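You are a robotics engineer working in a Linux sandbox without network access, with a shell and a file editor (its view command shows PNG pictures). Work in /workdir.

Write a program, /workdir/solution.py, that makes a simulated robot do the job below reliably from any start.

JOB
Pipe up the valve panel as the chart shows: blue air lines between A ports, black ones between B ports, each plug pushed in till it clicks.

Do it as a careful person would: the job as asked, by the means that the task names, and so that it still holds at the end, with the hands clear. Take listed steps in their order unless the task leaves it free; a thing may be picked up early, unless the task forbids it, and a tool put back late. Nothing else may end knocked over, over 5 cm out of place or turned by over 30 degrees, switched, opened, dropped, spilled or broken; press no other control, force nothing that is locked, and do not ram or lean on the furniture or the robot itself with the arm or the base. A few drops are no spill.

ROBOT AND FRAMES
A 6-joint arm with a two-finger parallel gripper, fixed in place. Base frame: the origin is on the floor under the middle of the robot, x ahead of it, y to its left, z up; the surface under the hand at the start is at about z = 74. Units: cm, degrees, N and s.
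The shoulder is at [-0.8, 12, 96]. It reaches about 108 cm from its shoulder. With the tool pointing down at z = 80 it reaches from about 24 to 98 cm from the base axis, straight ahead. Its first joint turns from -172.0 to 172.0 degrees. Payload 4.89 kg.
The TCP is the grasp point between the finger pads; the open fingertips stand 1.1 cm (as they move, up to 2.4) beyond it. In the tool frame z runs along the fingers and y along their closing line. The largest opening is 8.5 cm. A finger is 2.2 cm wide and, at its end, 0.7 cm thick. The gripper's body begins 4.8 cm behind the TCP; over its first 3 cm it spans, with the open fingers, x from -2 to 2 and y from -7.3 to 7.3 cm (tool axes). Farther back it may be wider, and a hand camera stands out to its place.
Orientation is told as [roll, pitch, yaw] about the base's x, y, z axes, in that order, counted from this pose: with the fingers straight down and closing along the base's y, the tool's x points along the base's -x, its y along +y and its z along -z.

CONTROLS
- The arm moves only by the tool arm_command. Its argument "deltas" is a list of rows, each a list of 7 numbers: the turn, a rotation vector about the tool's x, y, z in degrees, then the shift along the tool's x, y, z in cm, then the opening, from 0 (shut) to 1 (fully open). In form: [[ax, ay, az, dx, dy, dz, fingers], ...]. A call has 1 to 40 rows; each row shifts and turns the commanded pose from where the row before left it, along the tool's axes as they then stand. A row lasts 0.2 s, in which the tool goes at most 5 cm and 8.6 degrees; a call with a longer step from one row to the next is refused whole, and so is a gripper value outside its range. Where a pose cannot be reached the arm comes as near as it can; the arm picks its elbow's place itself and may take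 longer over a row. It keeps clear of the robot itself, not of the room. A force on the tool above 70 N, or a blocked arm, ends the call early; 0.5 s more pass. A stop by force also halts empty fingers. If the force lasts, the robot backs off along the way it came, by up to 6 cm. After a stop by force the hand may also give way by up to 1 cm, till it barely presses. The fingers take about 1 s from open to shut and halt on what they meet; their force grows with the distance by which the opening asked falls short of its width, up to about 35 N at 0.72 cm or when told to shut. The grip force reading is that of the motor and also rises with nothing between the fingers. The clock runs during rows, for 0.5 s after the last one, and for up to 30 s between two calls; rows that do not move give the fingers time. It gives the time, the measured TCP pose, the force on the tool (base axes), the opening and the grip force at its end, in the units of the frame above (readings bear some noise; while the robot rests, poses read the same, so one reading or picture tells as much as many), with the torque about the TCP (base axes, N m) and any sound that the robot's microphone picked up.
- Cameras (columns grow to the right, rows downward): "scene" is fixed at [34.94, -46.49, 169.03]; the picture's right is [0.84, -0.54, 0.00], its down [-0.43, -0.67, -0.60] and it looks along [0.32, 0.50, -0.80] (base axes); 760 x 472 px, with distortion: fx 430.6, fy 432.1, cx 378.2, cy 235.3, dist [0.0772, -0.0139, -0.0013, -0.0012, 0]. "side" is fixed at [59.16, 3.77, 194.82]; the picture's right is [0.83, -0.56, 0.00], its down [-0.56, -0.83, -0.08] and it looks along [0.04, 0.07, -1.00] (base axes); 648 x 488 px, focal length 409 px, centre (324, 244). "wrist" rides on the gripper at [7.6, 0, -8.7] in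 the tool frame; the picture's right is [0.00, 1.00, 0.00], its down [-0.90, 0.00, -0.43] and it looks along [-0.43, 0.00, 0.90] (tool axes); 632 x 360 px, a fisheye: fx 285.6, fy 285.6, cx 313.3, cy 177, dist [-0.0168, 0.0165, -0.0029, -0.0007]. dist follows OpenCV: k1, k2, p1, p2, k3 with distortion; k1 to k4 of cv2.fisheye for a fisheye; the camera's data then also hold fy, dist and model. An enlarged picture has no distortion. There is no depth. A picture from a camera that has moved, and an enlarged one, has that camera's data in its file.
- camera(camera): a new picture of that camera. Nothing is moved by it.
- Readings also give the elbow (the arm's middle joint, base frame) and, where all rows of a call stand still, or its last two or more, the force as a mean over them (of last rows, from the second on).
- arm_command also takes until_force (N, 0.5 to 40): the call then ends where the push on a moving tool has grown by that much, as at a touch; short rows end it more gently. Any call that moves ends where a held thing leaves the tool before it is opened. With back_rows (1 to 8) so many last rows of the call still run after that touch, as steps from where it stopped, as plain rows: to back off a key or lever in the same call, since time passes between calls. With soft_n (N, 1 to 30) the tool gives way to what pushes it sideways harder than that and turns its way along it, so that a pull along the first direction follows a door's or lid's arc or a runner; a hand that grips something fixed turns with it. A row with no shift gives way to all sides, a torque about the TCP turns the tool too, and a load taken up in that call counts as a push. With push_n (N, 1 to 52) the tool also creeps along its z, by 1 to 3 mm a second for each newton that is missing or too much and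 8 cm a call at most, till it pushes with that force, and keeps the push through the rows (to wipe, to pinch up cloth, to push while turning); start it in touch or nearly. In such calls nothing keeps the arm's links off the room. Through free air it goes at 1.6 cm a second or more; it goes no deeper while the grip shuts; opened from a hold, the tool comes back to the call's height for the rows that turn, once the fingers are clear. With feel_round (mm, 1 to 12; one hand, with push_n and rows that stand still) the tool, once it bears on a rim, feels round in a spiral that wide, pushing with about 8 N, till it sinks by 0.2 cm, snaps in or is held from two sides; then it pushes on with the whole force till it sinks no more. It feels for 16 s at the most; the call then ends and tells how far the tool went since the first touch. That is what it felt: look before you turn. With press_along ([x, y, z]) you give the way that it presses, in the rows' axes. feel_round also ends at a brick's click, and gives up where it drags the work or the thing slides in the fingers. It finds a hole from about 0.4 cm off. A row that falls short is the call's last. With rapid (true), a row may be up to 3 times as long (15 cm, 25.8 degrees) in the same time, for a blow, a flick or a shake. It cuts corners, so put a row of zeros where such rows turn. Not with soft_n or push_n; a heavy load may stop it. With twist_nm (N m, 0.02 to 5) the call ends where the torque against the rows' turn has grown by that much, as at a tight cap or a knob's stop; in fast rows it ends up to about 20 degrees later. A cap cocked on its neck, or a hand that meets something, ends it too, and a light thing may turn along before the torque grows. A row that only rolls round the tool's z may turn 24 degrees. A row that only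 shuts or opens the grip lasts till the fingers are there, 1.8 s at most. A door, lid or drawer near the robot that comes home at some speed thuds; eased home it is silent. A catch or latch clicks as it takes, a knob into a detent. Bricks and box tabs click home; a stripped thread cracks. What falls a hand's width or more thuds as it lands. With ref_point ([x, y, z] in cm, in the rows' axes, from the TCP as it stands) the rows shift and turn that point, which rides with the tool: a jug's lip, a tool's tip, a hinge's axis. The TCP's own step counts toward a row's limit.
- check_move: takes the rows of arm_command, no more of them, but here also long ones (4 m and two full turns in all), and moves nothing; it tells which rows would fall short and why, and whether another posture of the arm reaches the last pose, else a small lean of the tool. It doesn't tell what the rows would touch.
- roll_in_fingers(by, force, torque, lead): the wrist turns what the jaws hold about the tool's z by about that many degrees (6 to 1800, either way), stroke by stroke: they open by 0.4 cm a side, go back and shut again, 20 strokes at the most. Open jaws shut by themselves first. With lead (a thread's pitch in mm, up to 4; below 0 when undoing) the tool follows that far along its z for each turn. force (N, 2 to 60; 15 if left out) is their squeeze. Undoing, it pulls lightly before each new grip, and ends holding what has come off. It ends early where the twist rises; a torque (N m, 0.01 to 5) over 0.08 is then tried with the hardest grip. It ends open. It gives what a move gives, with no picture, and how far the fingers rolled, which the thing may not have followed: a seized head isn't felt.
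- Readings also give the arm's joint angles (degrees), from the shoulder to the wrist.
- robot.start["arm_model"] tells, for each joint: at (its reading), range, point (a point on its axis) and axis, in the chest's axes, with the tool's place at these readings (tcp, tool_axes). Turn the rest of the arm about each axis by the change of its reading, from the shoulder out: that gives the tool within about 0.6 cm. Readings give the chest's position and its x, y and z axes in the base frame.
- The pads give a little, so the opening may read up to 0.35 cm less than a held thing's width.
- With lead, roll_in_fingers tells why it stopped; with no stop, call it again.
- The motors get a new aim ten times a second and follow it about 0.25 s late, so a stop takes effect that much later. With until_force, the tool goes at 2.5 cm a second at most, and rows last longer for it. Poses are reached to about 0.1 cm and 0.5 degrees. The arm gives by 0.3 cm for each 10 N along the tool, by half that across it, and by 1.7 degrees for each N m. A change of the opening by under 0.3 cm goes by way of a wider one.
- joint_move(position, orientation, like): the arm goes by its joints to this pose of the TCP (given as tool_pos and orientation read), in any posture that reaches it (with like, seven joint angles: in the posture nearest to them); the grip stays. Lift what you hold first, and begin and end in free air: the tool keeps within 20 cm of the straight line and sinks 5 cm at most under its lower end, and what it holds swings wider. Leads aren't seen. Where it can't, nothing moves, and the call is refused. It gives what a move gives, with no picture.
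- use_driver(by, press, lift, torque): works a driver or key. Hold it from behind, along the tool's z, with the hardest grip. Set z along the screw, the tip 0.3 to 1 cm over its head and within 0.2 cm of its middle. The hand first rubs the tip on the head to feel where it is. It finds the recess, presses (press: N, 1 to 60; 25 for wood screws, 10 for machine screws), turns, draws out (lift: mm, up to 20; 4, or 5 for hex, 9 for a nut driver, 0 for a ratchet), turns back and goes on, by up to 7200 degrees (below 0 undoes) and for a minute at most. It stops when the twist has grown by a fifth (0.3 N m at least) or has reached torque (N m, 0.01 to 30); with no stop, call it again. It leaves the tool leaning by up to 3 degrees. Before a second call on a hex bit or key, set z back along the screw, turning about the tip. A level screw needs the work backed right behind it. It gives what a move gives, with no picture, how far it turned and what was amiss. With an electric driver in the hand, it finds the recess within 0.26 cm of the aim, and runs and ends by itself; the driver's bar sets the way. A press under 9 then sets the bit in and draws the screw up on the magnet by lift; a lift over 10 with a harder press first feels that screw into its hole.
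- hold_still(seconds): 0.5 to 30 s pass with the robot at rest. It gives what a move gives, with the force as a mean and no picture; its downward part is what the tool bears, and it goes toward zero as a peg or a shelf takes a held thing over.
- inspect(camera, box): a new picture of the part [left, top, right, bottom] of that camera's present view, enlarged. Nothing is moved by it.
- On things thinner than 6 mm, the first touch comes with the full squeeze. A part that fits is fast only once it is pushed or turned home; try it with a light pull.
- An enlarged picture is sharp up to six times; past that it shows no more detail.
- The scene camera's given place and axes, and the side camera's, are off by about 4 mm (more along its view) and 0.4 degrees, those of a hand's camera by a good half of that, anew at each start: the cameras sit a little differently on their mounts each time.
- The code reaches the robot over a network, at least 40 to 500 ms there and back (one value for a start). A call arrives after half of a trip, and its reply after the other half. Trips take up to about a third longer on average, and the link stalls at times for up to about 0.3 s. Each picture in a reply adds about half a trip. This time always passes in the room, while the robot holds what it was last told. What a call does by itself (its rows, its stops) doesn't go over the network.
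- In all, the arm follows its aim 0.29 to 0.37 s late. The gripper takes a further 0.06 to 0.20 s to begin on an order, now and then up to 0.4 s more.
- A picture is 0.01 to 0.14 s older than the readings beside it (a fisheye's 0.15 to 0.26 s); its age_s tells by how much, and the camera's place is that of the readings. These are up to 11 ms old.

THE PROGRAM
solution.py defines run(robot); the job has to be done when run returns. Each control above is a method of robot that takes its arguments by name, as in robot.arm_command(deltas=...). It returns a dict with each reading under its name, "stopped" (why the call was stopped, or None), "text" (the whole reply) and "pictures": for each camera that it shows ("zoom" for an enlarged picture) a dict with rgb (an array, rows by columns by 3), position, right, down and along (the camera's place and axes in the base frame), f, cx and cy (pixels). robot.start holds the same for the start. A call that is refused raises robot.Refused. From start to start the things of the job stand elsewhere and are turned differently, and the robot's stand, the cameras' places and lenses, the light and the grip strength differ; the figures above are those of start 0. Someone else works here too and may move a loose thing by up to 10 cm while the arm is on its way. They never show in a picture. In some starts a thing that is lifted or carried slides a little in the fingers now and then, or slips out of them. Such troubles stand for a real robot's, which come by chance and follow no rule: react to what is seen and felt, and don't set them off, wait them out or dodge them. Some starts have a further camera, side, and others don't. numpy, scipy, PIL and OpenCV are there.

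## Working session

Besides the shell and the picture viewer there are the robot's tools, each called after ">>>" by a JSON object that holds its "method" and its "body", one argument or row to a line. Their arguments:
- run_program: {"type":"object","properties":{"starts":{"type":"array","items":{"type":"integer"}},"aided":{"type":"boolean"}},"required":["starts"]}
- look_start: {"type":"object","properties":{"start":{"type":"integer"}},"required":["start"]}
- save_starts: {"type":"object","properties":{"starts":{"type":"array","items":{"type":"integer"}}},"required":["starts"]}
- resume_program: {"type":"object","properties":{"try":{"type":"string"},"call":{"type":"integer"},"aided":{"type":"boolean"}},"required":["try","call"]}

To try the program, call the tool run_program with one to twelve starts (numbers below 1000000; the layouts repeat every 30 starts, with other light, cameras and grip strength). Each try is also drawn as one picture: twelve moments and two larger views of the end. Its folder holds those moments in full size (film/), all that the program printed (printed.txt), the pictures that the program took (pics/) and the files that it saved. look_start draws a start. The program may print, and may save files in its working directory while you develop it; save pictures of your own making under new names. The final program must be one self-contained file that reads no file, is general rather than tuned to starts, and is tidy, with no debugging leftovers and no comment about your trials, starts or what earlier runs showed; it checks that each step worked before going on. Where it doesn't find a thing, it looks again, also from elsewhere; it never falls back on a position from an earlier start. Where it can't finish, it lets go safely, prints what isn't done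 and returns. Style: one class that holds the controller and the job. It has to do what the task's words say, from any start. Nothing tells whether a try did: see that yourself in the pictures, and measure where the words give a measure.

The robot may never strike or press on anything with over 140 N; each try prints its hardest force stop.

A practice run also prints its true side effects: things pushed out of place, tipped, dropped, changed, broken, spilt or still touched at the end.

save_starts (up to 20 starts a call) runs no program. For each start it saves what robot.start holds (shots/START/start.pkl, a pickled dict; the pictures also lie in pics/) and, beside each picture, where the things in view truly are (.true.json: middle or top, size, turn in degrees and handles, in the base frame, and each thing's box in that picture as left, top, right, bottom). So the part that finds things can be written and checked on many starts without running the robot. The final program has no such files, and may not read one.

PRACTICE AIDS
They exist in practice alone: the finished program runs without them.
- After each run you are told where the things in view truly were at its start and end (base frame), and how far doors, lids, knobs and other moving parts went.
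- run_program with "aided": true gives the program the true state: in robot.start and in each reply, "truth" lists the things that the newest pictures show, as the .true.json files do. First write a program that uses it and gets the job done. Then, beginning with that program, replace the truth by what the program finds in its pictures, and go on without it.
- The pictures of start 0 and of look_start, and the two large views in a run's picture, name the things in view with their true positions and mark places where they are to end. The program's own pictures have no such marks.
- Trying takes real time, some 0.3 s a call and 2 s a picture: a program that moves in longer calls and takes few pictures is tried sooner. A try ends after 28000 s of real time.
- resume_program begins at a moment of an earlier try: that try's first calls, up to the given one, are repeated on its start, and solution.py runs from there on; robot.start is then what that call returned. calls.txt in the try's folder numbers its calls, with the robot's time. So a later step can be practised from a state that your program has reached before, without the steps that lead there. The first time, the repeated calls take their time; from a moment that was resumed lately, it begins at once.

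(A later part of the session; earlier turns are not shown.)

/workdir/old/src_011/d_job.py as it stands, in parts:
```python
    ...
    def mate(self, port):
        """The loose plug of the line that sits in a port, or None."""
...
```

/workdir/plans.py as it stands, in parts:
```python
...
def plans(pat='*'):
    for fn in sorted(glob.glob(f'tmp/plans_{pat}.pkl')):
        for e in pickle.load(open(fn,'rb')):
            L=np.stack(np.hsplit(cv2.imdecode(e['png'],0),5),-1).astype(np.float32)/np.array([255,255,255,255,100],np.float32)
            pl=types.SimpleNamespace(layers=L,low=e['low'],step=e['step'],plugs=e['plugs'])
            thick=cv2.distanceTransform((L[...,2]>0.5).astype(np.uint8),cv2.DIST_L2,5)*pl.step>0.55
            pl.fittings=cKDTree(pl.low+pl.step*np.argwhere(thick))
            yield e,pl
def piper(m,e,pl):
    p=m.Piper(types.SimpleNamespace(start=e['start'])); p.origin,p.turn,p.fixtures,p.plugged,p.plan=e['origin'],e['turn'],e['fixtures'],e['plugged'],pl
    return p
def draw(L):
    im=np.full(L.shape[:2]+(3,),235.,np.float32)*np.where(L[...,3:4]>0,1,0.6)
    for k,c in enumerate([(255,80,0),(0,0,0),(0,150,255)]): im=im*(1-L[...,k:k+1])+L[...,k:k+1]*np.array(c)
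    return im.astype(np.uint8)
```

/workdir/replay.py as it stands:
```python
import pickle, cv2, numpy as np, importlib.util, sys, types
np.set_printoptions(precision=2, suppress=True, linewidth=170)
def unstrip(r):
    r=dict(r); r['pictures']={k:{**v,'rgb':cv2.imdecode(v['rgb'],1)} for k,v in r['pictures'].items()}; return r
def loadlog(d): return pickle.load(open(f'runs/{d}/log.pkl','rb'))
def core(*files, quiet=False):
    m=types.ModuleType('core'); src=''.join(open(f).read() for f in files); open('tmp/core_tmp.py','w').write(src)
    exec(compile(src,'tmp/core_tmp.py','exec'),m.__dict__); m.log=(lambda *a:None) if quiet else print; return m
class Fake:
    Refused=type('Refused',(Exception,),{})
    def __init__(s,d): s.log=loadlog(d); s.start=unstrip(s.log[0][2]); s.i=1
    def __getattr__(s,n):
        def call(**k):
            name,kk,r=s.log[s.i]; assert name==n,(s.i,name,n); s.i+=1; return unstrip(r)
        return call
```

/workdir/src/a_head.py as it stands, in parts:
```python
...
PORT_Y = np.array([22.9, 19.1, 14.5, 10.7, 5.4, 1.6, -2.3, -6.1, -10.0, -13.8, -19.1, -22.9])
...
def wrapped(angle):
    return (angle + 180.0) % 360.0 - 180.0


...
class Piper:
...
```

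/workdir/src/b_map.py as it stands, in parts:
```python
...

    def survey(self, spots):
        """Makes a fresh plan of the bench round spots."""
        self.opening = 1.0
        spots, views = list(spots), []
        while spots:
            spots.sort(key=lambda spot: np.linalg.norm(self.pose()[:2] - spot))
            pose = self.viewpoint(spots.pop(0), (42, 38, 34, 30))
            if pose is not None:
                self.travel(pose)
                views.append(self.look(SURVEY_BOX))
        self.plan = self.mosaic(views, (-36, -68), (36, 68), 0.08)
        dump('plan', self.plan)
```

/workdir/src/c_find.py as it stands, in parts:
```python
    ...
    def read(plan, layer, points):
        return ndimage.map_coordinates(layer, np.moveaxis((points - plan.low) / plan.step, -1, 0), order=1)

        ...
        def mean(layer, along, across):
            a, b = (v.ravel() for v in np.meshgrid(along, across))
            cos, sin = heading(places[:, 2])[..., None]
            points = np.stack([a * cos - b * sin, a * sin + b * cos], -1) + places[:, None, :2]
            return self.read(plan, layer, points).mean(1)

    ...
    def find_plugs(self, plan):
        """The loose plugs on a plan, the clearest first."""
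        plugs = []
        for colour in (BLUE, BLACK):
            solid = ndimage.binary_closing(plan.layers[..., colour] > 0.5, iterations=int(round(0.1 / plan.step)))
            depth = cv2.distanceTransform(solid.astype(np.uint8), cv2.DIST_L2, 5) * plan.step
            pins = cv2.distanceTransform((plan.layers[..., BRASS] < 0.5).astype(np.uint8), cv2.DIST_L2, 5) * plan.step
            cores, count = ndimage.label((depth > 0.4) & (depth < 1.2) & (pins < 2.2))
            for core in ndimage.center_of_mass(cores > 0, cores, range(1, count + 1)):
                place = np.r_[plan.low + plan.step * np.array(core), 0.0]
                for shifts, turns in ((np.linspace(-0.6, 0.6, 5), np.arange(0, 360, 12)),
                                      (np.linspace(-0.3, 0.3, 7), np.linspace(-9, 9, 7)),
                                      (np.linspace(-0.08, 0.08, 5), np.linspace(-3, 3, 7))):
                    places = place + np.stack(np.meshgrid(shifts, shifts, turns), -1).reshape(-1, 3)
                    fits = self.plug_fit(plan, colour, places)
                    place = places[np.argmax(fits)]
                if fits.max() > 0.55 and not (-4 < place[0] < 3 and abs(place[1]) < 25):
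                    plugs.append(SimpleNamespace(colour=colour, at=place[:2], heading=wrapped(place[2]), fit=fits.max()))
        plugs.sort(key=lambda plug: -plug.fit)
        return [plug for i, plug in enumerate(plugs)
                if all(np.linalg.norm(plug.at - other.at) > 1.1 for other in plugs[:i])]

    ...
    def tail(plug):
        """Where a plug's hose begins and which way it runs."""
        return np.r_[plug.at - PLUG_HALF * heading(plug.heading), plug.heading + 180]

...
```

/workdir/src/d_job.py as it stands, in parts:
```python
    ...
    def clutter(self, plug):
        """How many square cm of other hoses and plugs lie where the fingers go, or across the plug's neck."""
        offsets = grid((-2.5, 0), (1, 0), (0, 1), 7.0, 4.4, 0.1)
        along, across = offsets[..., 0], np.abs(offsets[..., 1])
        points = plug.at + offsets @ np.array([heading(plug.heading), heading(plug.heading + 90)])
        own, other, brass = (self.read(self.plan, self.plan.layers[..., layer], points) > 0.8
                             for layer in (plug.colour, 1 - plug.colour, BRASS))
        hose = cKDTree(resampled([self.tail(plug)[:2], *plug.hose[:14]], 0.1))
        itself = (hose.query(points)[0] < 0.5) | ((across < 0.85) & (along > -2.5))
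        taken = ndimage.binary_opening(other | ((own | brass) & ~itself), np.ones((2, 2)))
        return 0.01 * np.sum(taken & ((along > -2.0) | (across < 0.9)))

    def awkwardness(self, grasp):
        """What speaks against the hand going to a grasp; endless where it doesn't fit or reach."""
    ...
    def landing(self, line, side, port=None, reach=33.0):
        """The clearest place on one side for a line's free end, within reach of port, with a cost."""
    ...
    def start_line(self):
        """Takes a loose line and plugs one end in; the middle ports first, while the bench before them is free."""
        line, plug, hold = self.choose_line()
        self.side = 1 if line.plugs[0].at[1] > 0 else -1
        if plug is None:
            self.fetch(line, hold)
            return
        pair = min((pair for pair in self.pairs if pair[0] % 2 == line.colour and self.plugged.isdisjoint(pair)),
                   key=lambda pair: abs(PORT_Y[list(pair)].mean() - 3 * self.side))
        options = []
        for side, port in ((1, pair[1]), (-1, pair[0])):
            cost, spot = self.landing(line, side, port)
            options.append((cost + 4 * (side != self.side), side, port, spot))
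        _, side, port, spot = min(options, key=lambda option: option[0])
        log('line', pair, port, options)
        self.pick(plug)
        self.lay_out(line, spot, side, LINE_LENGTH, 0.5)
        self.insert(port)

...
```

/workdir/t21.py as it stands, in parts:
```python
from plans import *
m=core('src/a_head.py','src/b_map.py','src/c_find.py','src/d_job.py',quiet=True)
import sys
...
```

View /workdir/tmp/m.png

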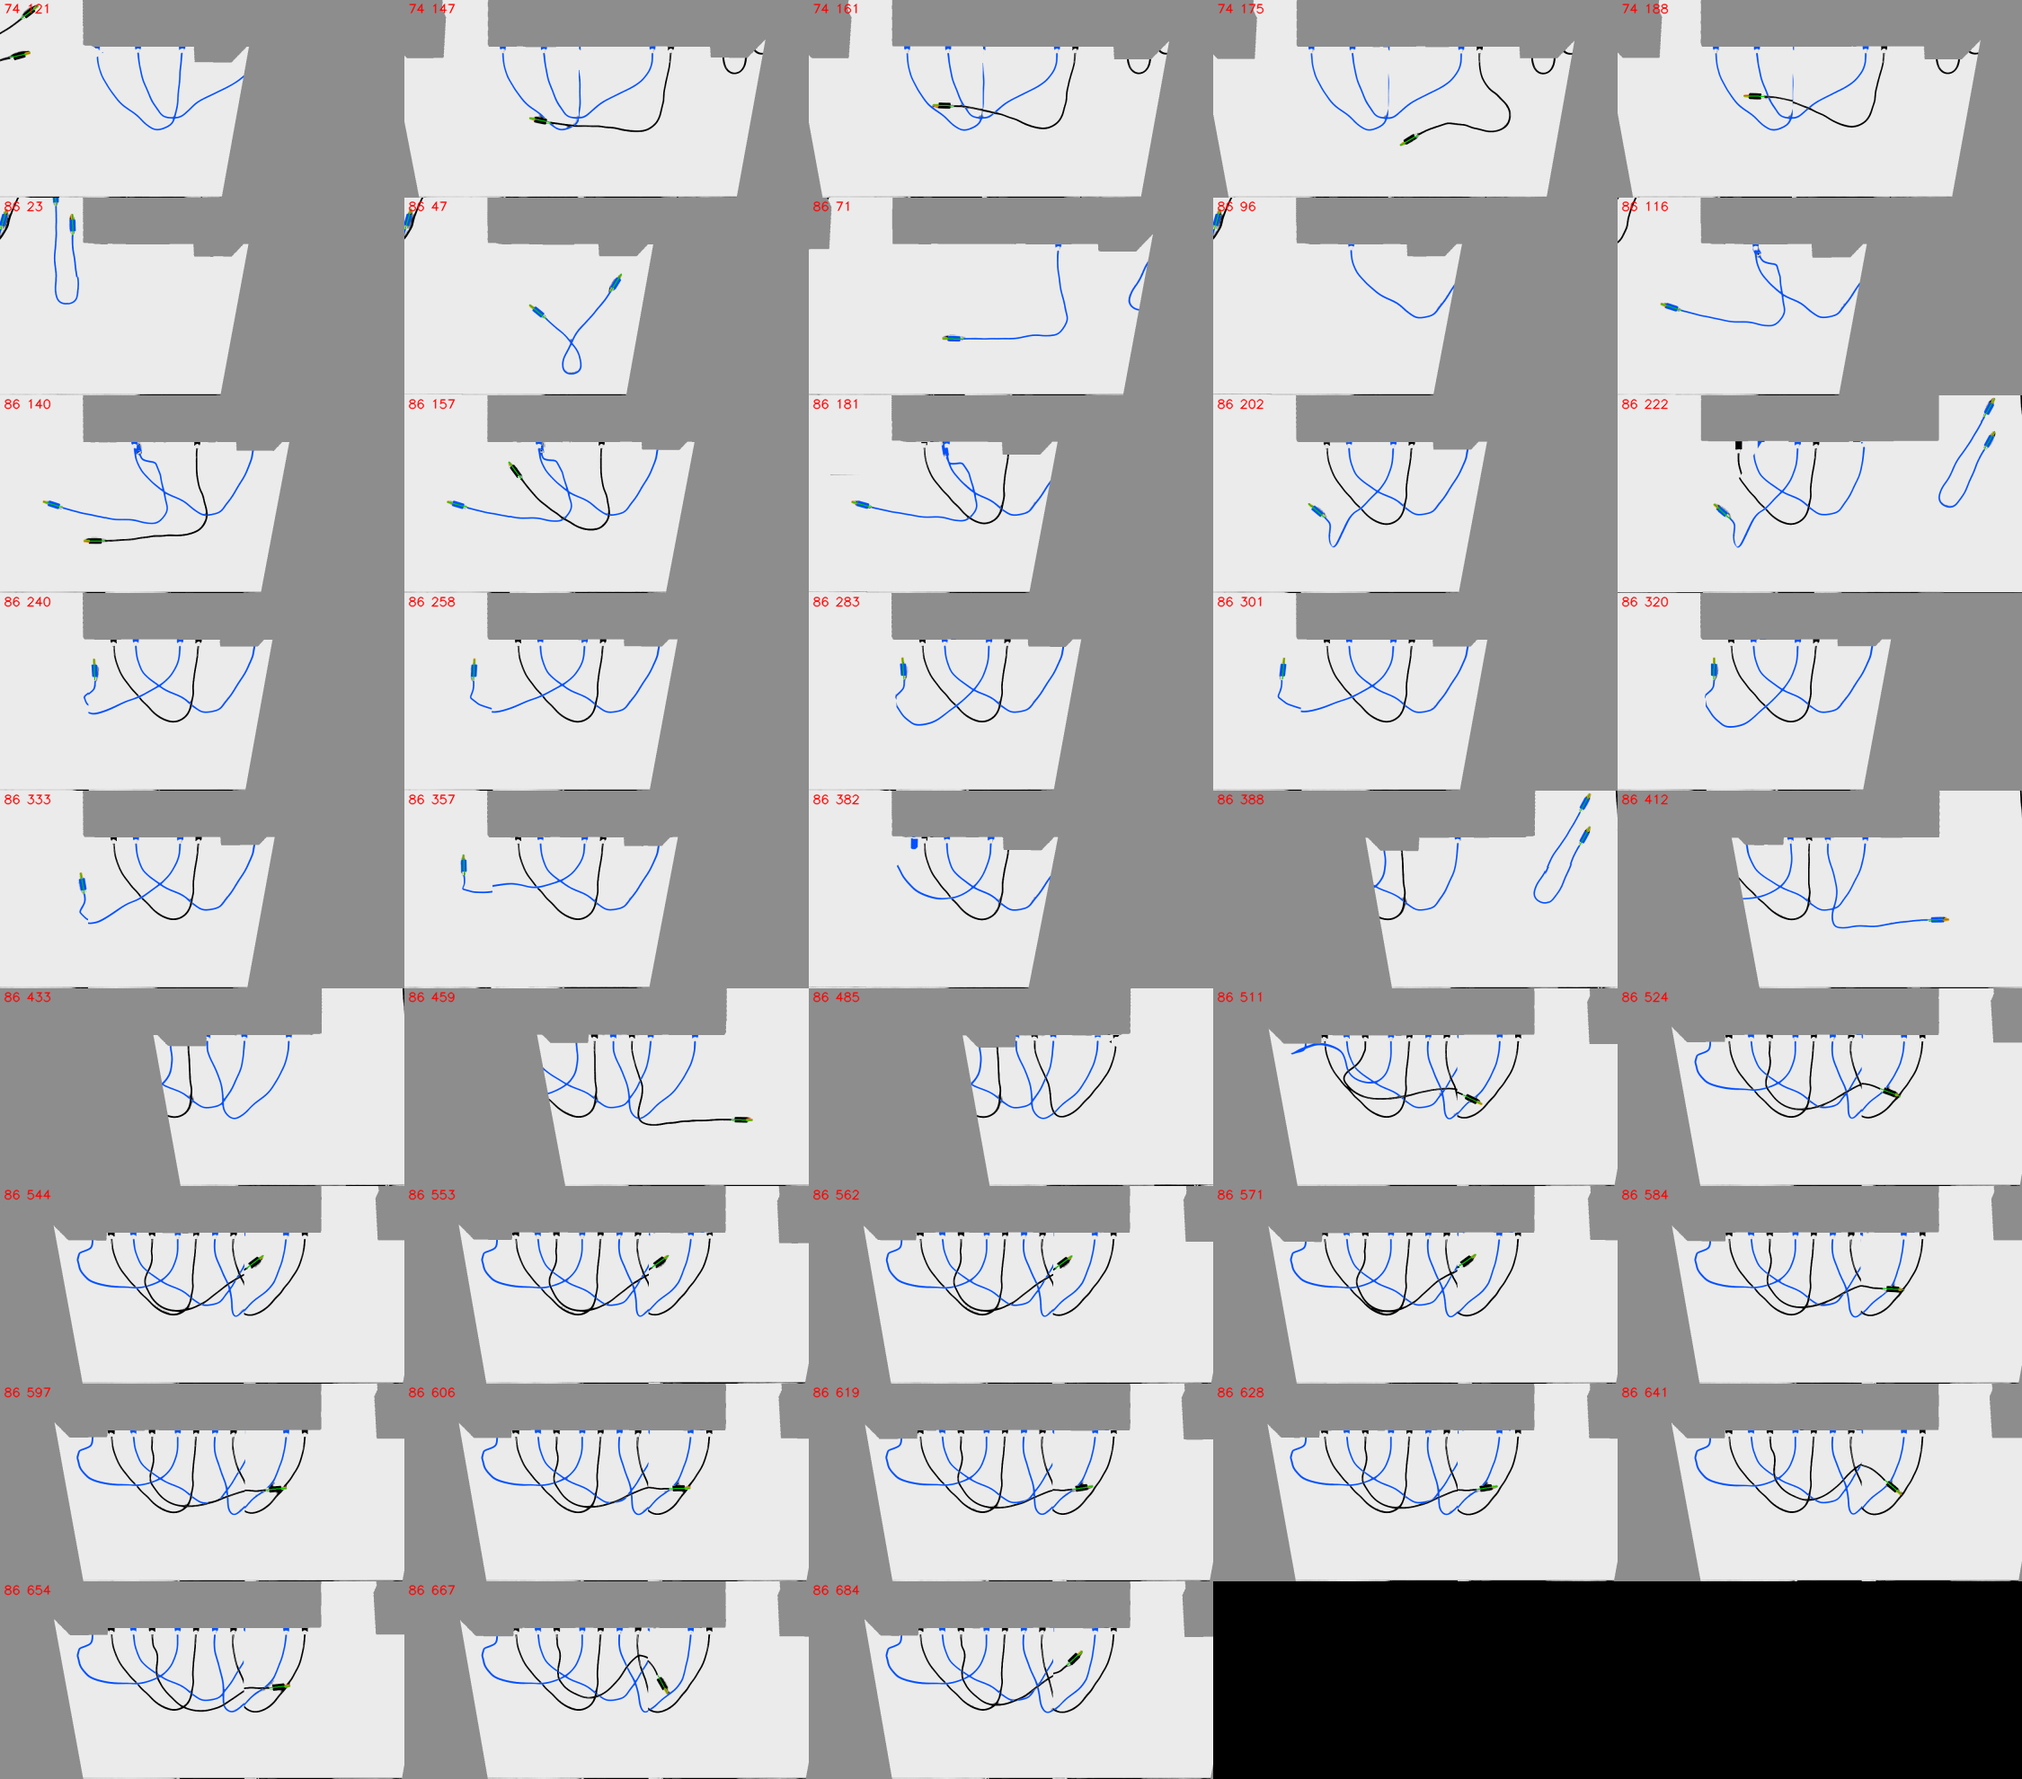

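```bash
cd /workdir && cp -r src old/src_020 && python3 - <<'EOF'
import re
def sub(f, a, b):
    s = open(f).read(); assert s.count(a) == 1, (f, a, s.count(a)); open(f, 'w').write(s.replace(a, b))
sub('src/b_map.py', '''    def survey(self, spots):
        """Makes a fresh plan of the bench round spots."""
        self.opening = 1.0
        spots, views = list(spots), []
''', '''    def survey(self, spots, views=()):
        """Makes a fresh plan of the bench round spots; views already taken may be added to it."""
        self.opening = 1.0
        spots, views = list(spots), list(views)
''')
sub('src/c_find.py', '''                    plugs.append(SimpleNamespace(colour=colour, at=place[:2], heading=wrapped(place[2]), fit=fits.max()))
''', '''                    plugs.append(SimpleNamespace(colour=colour, at=place[:2], heading=wrapped(place[2]),
                                                 fit=fits.max(), hose=np.zeros((0, 2))))
''')
sub('src/d_job.py', '''        taken = ndimage.binary_opening(other | ((own | brass) & ~itself), np.ones((2, 2)))
        return 0.01''', '''        taken = ndimage.binary_opening(other | ((own | brass) & ~itself), np.ones((2, 2)))
        traced = np.concatenate([mate.hose[14:] if mate is plug else mate.hose[:-14] for mate in self.plan.plugs])
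        taken |= own & (cKDTree(traced).query(points)[0] < 0.25)
        return 0.01''')
sub('src/d_job.py', '''        options = []
        for side, port in ((1, pair[1]), (-1, pair[0])):
            cost, spot = self.landing(line, side, port)
            options.append((cost + 4 * (side != self.side), side, port, spot))
''', '''        self.survey([(-18, PORT_Y[list(pair)].mean() - 19 * self.side)], self.plan.views)
        options = []
        for side, port in ((1, pair[1]), (-1, pair[0])):
            cost, spot = self.landing(line, side, port)
            options.append((cost + 2 * (side != self.side), side, port, spot))
''')
EOF
cat t21.py; cat plans.py; cat collect.py; sh showlog.sh 020_start76 200 | sed -n '/^\[1[12][0-9]/,/^\[26[0-9]/p' | head -120
```

```text
from plans import *
m=core('src/a_head.py','src/b_map.py','src/c_find.py','src/d_job.py',quiet=True)
import sys
for e,pl in plans(sys.argv[1]):
    if e['kind']!='loose': continue
    p=piper(m,e,pl); p.pairs=[(0,4),(1,5),(6,10),(7,11),(2,8),(3,9)]
    p.survey=lambda s:None
    out=[]
    m.log=lambda *a: out.append(a) if a[0]=='options' else None
    try: lines,line,plug,hold=p.choose_line()
    except RuntimeError: print('none'); continue
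    print(e['run'],e['i'],'hose' if plug is None else 'plug',sorted(o[0] for o in out[-1][1])[:5])
from replay import *
import glob
from scipy.spatial import cKDTree
def plans(pat='*'):
    for fn in sorted(glob.glob(f'tmp/plans_{pat}.pkl')):
        for e in pickle.load(open(fn,'rb')):
            L=np.stack(np.hsplit(cv2.imdecode(e['png'],0),5),-1).astype(np.float32)/np.array([255,255,255,255,100],np.float32)
            pl=types.SimpleNamespace(layers=L,low=e['low'],step=e['step'],plugs=e['plugs'])
            thick=cv2.distanceTransform((L[...,2]>0.5).astype(np.uint8),cv2.DIST_L2,5)*pl.step>0.55
            pl.fittings=cKDTree(pl.low+pl.step*np.argwhere(thick))
            yield e,pl
def piper(m,e,pl):
    p=m.Piper(types.SimpleNamespace(start=e['start'])); p.origin,p.turn,p.fixtures,p.plugged,p.plan=e['origin'],e['turn'],e['fixtures'],e['plugged'],pl
    return p
def draw(L):
    im=np.full(L.shape[:2]+(3,),235.,np.float32)*np.where(L[...,3:4]>0,1,0.6)
    for k,c in enumerate([(255,80,0),(0,0,0),(0,150,255)]): im=im*(1-L[...,k:k+1])+L[...,k:k+1]*np.array(c)
    return im.astype(np.uint8)
from replay import *
import glob,os
def go(d):
    src=open(f'runs/{d}/solution.py').read(); src=src[:src.index('class Recorder')]
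    m=types.ModuleType('c'); exec(compile(src,d,'exec'),m.__dict__); m.log=lambda *a:None; m.dump=lambda *a:None; m.dev_scene=lambda p:p.robot.camera(camera='scene')
    f=Fake(d); p=m.Piper(f); out=[]
    def keep(kind,lines):
        pl=p.plan
        out.append(dict(run=d,i=f.i-1,kind=kind,lines=lines,plugs=pl.plugs,low=pl.low,step=pl.step,png=cv2.imencode('.png',np.hstack([np.clip(pl.layers[...,k]*(255 if k<4 else 100),0,255).astype(np.uint8) for k in range(5)]))[1],plugged=set(p.plugged),origin=p.origin,turn=p.turn,fixtures=p.fixtures,start={k:v for k,v in f.start.items() if k!='pictures'}))
    ll,fe=p.loose_lines,p.free_end
    def l2(): r=ll(); keep('loose',r); return r
    def f2(*a): r=fe(*a); keep(('mate',a),[r]); return r
    p.loose_lines=l2; p.free_end=f2
    try: p.work()
    except Exception as e: print(d,repr(e))
    pickle.dump(out,open(f'tmp/plans_{d}.pkl','wb')); print(d,len(out),f.i,len(f.log),flush=True)
for d in sys.argv[1:]:
    if os.path.exists(f'runs/{d}/log.pkl') and not os.path.exists(f'tmp/plans_{d}.pkl'): go(d)
[111 0] pin 1.66 2.5 0.83
[111 0] hold -3.55e-15 0.08
[113 310] pre 0 [-1.62 22.86 79.41 0. 0. ] [-3.33 22.81 79.4 ] 1.39
[114 314] push True [-1.61 22.86 79.47] [-0.71 0.42 -0.3 ] True
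[115 316] pull [-1.65 22.86 79.43] [ 6.35 1.37 -2.58]
[124 0] trace 1 [ 6.16 36.87 185. ] 4.63
[124 0] clutter [ 8.45 37.07] 0.35
[124 0] clutter [ 1.37 36.32] 0.04
[124 0] options [4.4, 1, [ 8.45, 37.07], 0.8, 1, [ 1.37, 36.32], 8.1, 1, 'hose']
[124 0] line 3, 9 9 [-5.65, 1, 9, [-20. , 8.2], 4.22, -1, 3, [-16. , -17.3]]
[126 0] pick 1, [ 1.5 , 36.22], -17.0, 0.91 [ 0.83 36.42 76.57 -17. -0. ]
[133 0] pin 1.54 2.36 0.81
[134 355] shut 1.4 [ 0.8 36.4 76.63] [0.06 0.01 0.2 ]
[134 355] top [ 0.63 36.33 137.9 0. -40. ]
[138 397] laid [-20. 8.2] [-14.7 8.2 115.9 0. 0. ] 1.4
[140 0] pin 1.64 2.46 0.81
[140 0] hold -0.64 0.04
[144 407] pre 9 [ -1.8 -13.84 79.61 0. 0. ] [ -3.45 -13.82 79.53] 1.4
[145 411] push True [ -1.7 -13.83 79.61] [-1.27 -3.4 0.6 ] True
[146 413] pull [ -1.75 -13.83 79.58] [ 7.41 -5.03 -2.89]
[153 0] trace 1 [ -2.09 -14.27 180. ] 40.0
[173 0] trace 1 [ -2.09 -14.27 180. ] 40.0
[173 0] trace 0 [ 3.37 -36.02 149. ] 7.52
[173 0] trace 1 [ 3.88 -28.93 169. ] 5.81
[173 0] trace 1 [ 3.97 -45.95 161. ] 4.33
[173 0] mate 9 []
[173 0] costs inf inf
[173 0] TROUBLE the free end of a line can't be reached
[176 0] port 0 0.95 0.01
[176 0] port 2 0.97 0.03
[176 0] port 4 0.96 0.03
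[178 0] port 8 0.95 0.01
[178 0] port 9 0.96 0.01
[182 0] trace 1 [ -2.11 -14.27 180. ] 40.0
[202 0] trace 1 [ -2.12 -14.28 180. ] 40.0
[202 0] trace 0 [ 3.37 -36.05 149. ] 8.33
[202 0] trace 1 [ 3.87 -28.94 169. ] 6.15
[202 0] trace 1 [ 3.91 -46.02 162. ] 4.36
[202 0] mate 9 []
[202 0] costs inf inf
[202 0] TROUBLE the free end of a line can't be reached
[205 0] port 0 0.93 0.01
[205 0] port 2 0.96 0.01
[205 0] port 4 0.96 0.03
[207 0] port 8 0.95 0.01
[207 0] port 9 0.97 0.01
[211 0] trace 1 [ -2.12 -14.23 180. ] 40.0
[231 0] trace 1 [ -2.1 -14.26 180. ] 40.0
[231 0] trace 0 [ 3.37 -36.05 149. ] 7.74
[231 0] trace 1 [ 3.88 -28.94 169. ] 5.63
[231 0] trace 1 [ 3.95 -45.96 161. ] 4.72
[231 0] mate 9 []
[231 0] costs inf inf
[231 0] TROUBLE the free end of a line can't be reached
[234 0] port 0 0.98 0.03
[234 0] port 2 0.99 0.05
[234 0] port 4 0.99 0.05
[236 0] port 8 0.95 0.01
[236 0] port 9 0.96 0.01
[240 0] trace 1 [ -2.11 -14.28 180. ] 40.0
[260 0] trace 1 [ -2.12 -14.27 180. ] 40.0
```

```bash
cd /workdir && nproc && time (ls runs | grep -E '^0(17|18|20)_' | xargs -P 4 -n 3 python3 collect.py) 2>&1 | tail -40
```

```text
2
Still running in the background as job /tmp/bash_jobs.1000/f31865353e33 (pid 8377).
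```

```bash
cd /workdir && cat /tmp/bash_jobs.1000/f31865353e33/stdout | tail -40; cat replay.py; cat > t23.py <<'EOF'
# new clutter vs old on cached plans
from plans import *
import sys
m=core('src/a_head.py','src/b_map.py','src/c_find.py','src/d_job.py',quiet=True)
o=core('old/src_020/a_head.py','old/src_020/b_map.py','old/src_020/c_find.py','old/src_020/d_job.py',quiet=True)
tiles=[];n=0
for e,pl in plans(sys.argv[1]):
    p=piper(m,e,pl); q=piper(o,e,pl)
    for g in pl.plugs:
        if not hasattr(g,'hose'): g.hose=np.zeros((0,2))
    for l in e['lines']:
        for g in l.plugs:
            n+=1
            a,b=q.clutter(g),p.clutter(g)
            if b-a>0.05:
                print(e['run'],e['i'],e['kind'],g.at.round(1),round(a,2),round(b,2))
                im=draw(pl.layers); 
                for h in pl.plugs:
                    for pt in h.hose[::2]: cv2.circle(im,tuple(((pt-pl.low)/pl.step)[::-1].astype(int).tolist()),1,(0,0,255),-1)
                c=((g.at-pl.low)/pl.step).astype(int); im=np.pad(im,((80,80),(80,80),(0,0)))[c[0]:c[0]+160,c[1]:c[1]+160][::-1,::-1].copy()
                cv2.putText(im,'%s %.2f %.2f'%(e['run'][9:],a,b),(0,12),0,0.45,(0,128,0),1); tiles.append(im)
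print(n,len(tiles))
while len(tiles)%10: tiles.append(np.zeros_like(tiles[0]))
cv2.imwrite('tmp/m.png',np.vstack([np.hstack(tiles[i:i+10]) for i in range(0,len(tiles),10)]))
EOF
python3 t23.py '0[12][780]_*' | tail -40
```

```text
Setback: something lay in the fingers' way to a hose.
Setback: something lay in the fingers' way to a hose.
Setback: something lay in the fingers' way to a hose.
All six air lines are plugged in as the chart shows.
018_start86 38 706 706
All six air lines are plugged in as the chart shows.
020_start145 15 373 373
All six air lines are plugged in as the chart shows.
020_start67 14 337 337
All six air lines are plugged in as the chart shows.
018_start70 15 365 365
Setback: a move ended early (stopped in row 1: the held thing left the tool; the commanded pose is now the measured one).
All six air lines are plugged in as the chart shows.
020_start100 19 469 469
Setback: a hose was not caught cleanly.
All six air lines are plugged in as the chart shows.
020_start62 14 349 349
Setback: a line was caught, or slipped, as it was lifted.
All six air lines are plugged in as the chart shows.
020_start68 16 396 396
All six air lines are plugged in as the chart shows.
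020_start74 16 376 376
All six air lines are plugged in as the chart shows.
020_start116 14 355 355
All six air lines are plugged in as the chart shows.
020_start63 14 345 345
All six air lines are plugged in as the chart shows.
020_start73 15 355 355
Setback: something lay in the fingers' way to a hose.
All six air lines are plugged in as the chart shows.
020_start96 24 514 514
Setback: the free end of a line can't be reached.
Setback: the free end of a line can't be reached.
Setback: the free end of a line can't be reached.
Setback: the free end of a line can't be reached.
Setback: the free end of a line can't be reached.
All six air lines are plugged in as the chart shows.
020_start76 28 570 570
All six air lines are plugged in as the chart shows.
020_start89 14 354 354
import pickle, cv2, numpy as np, importlib.util, sys, types
np.set_printoptions(precision=2, suppress=True, linewidth=170)
def unstrip(r):
    r=dict(r); r['pictures']={k:{**v,'rgb':cv2.imdecode(v['rgb'],1)} for k,v in r['pictures'].items()}; return r
def loadlog(d): return pickle.load(open(f'runs/{d}/log.pkl','rb'))
def core(*files, quiet=False):
    m=types.ModuleType('core'); src=''.join(open(f).read() for f in files); open('tmp/core_tmp.py','w').write(src)
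    exec(compile(src,'tmp/core_tmp.py','exec'),m.__dict__); m.log=(lambda *a:None) if quiet else print; return m
class Fake:
    Refused=type('Refused',(Exception,),{})
    def __init__(s,d): s.log=loadlog(d); s.start=unstrip(s.log[0][2]); s.i=1
    def __getattr__(s,n):
        def call(**k):
            name,kk,r=s.log[s.i]; assert name==n,(s.i,name,n); s.i+=1; return unstrip(r)
        return call
018_start86 47 loose [ 5.2 44.1] 1.94 2.23
018_start86 47 loose [12.9 46.6] 0.6 0.78
018_start86 96 loose [ 5.2 44.1] 2.06 2.3
018_start86 96 loose [12.9 46.6] 0.53 0.6
020_start100 47 loose [-1.7 36. ] 0.42 1.09
020_start100 70 loose [-1.7 36. ] 0.39 1.02
020_start100 100 loose [-6.8  8. ] 0.21 0.57
020_start100 100 loose [-1.7 36. ] 0.34 0.97
020_start100 158 loose [-1.7 36. ] 0.28 0.93
020_start116 23 loose [ 5.2 44.2] 1.75 2.02
020_start116 23 loose [12.8 46.6] 0.63 0.68
020_start116 72 loose [ 5.1 44.2] 1.86 2.08
020_start145 23 loose [12.5 34. ] 1.94 1.99
020_start145 75 loose [12.5 34. ] 2.06 2.12
020_start145 347 loose [-25.6   2.7] 0.0 0.88
020_start145 347 ('mate', (1, np.float64(-1.0))) [-25.6   2.7] 0.0 0.88
020_start62 180 loose [  9.  -34.2] 1.16 1.24
020_start62 285 loose [ 13.  -41.4] 0.44 2.09
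020_start62 300 loose [ 13.4 -42.1] 0.47 1.82
020_start67 25 loose [ 5.  43.2] 0.27 0.55
020_start67 72 loose [14.  37.1] 2.48 2.57
020_start68 23 loose [16.2 32.7] 0.24 0.56
020_start68 74 loose [16.2 32.7] 0.28 0.59
020_start76 25 loose [ 1.4 36.3] 0.48 1.62
020_start76 77 loose [ 1.4 36.3] 0.55 1.59
020_start76 124 loose [ 1.4 36.3] 0.04 1.16
020_start76 173 loose [ -0.4 -31.9] 1.5 1.65
020_start76 202 loose [ -0.4 -31.9] 1.52 1.66
020_start76 231 loose [ -0.4 -31.9] 1.58 1.74
020_start76 260 loose [ -0.5 -31.9] 1.41 1.55
020_start76 289 loose [ -0.5 -31.9] 1.54 1.7
020_start76 327 loose [ -0.5 -31.9] 1.53 1.7
020_start76 356 loose [ -0.5 -31.9] 1.56 1.67
020_start76 419 loose [ -0.6 -31.9] 1.43 1.51
020_start76 470 loose [ -0.6 -31.9] 1.39 1.47
020_start96 189 loose [  8.2 -46.2] 0.59 0.89
020_start96 257 loose [ 20.7 -26.5] 0.54 0.64
020_start96 364 loose [ 20.8 -26.5] 0.66 0.72
020_start96 376 loose [ 20.8 -26.5] 0.61 0.7
1262 80
```

View /workdir/tmp/m.png

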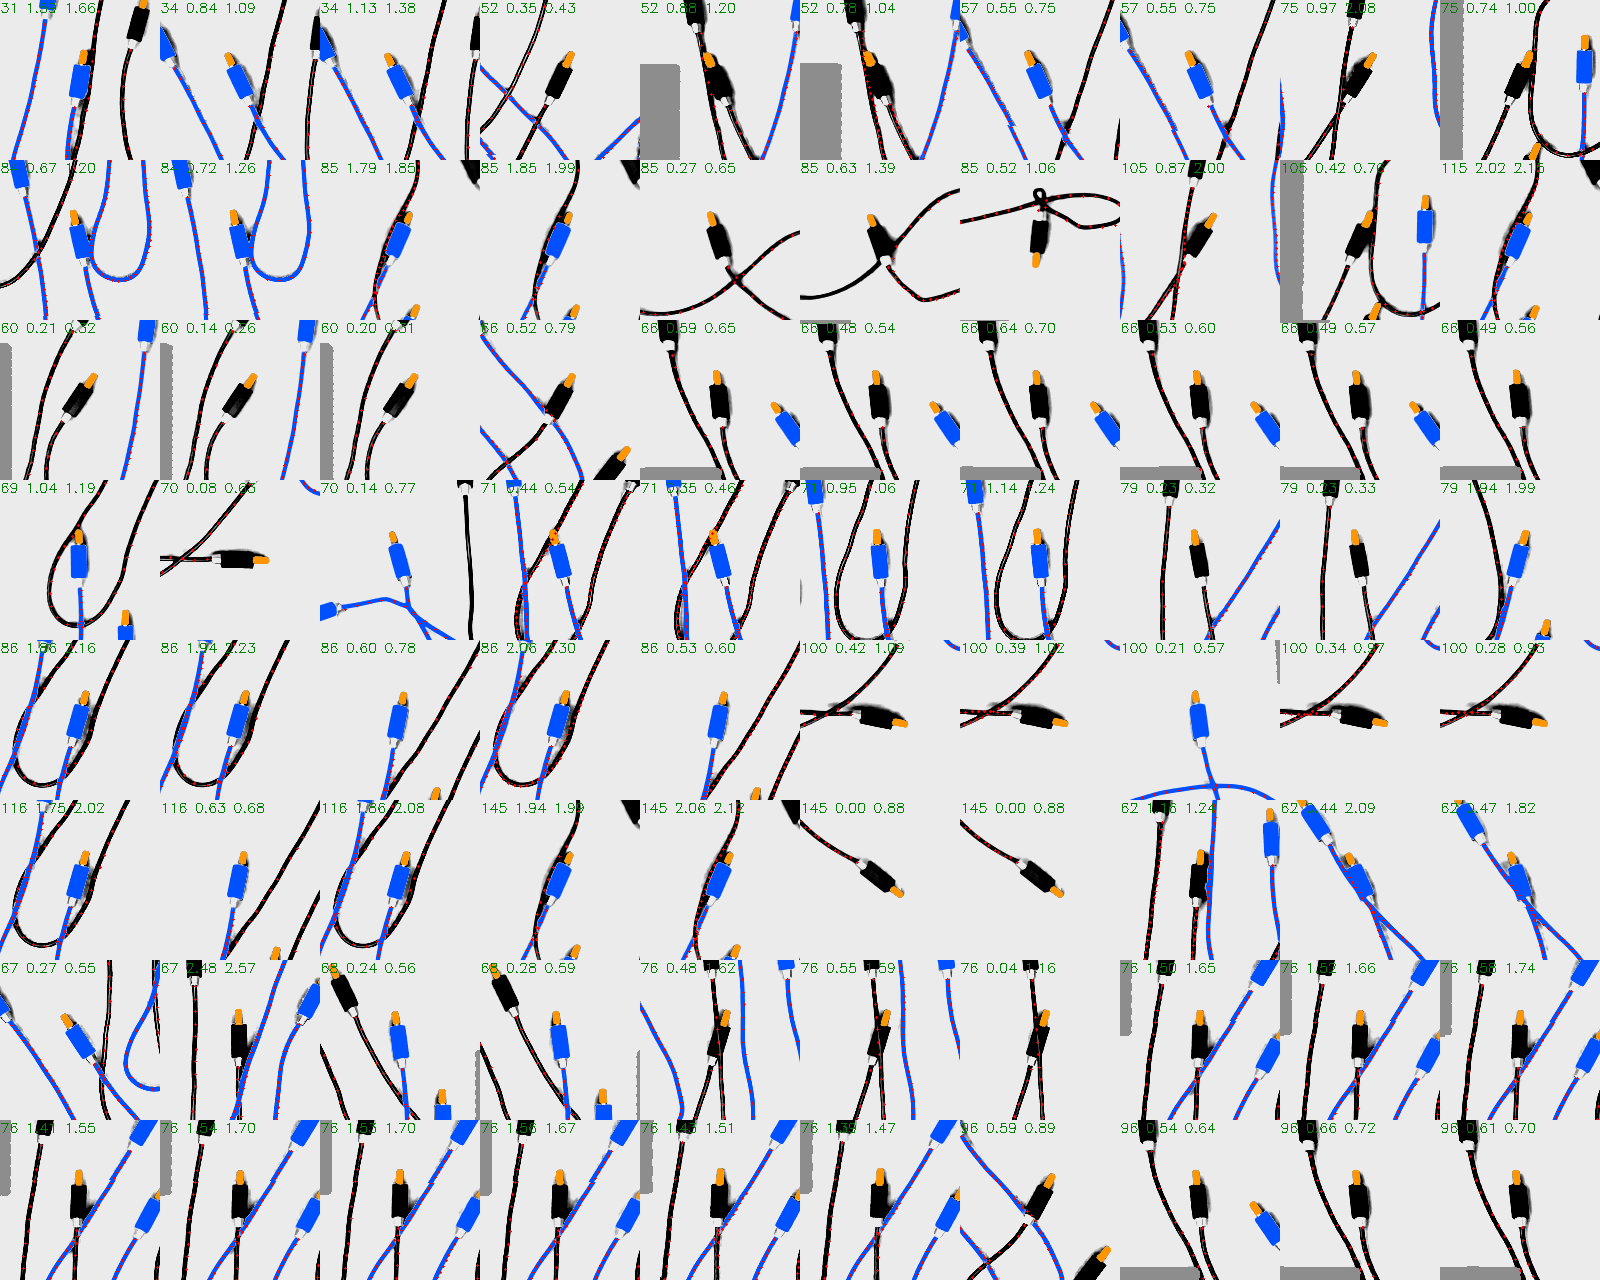

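```bash
cd /workdir && cat > t24.py <<'EOF'
from plans import *
import sys
m=core('src/a_head.py','src/b_map.py','src/c_find.py','src/d_job.py',quiet=True)
tiles=[];seen=set()
for e,pl in plans(sys.argv[1]):
    if e['kind']=='loose': continue
    l=e['lines'][0]
    full=l.plugs and np.linalg.norm(l.way[-1]-m.Piper.tail(l.plugs[0])[:2])<2.5 and len(l.way)>60
    if full: continue
    print(e['run'],e['i'],e['kind'],len(l.way),len(l.plugs))
    if (e['run'],len(l.way)//6) in seen: continue
    seen.add((e['run'],len(l.way)//6))
    im=draw(pl.layers)
    for pt in l.way[::2]: cv2.circle(im,tuple(((pt-pl.low)/pl.step)[::-1].astype(int).tolist()),2,(0,0,255),-1)
    c=((np.array([-14,m.PORT_Y[e['kind'][1][0]]])-pl.low)/pl.step).astype(int)
    im=im[c[0]-220:c[0]+220,c[1]-300:c[1]+300][::-1,::-1].copy()
    cv2.putText(im,'%s %d'%(e['run'],e['i']),(0,16),0,0.6,(0,128,0),1); tiles.append(im)
while len(tiles)%3: tiles.append(np.zeros_like(tiles[0]))
cv2.imwrite('tmp/m.png',np.vstack([np.hstack(tiles[i:i+3]) for i in range(0,len(tiles),3)]))
EOF
python3 t24.py '0[12][780]_*'
```

```text
017_start59 193 ('mate', (4, np.float64(1.0))) 79 0
018_start86 222 ('mate', (4, np.float64(1.0))) 79 1
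020_start145 347 ('mate', (1, np.float64(-1.0))) 24 1
020_start76 173 ('mate', (9, np.float64(1.0))) 2 0
020_start76 202 ('mate', (9, np.float64(1.0))) 2 0
020_start76 231 ('mate', (9, np.float64(1.0))) 2 0
020_start76 260 ('mate', (9, np.float64(1.0))) 2 0
020_start76 289 ('mate', (9, np.float64(1.0))) 79 0
020_start76 327 ('mate', (9, np.float64(1.0))) 2 0
020_start76 356 ('mate', (9, np.float64(1.0))) 79 0
020_start96 257 ('mate', (7, np.float64(-1.0))) 79 0
```

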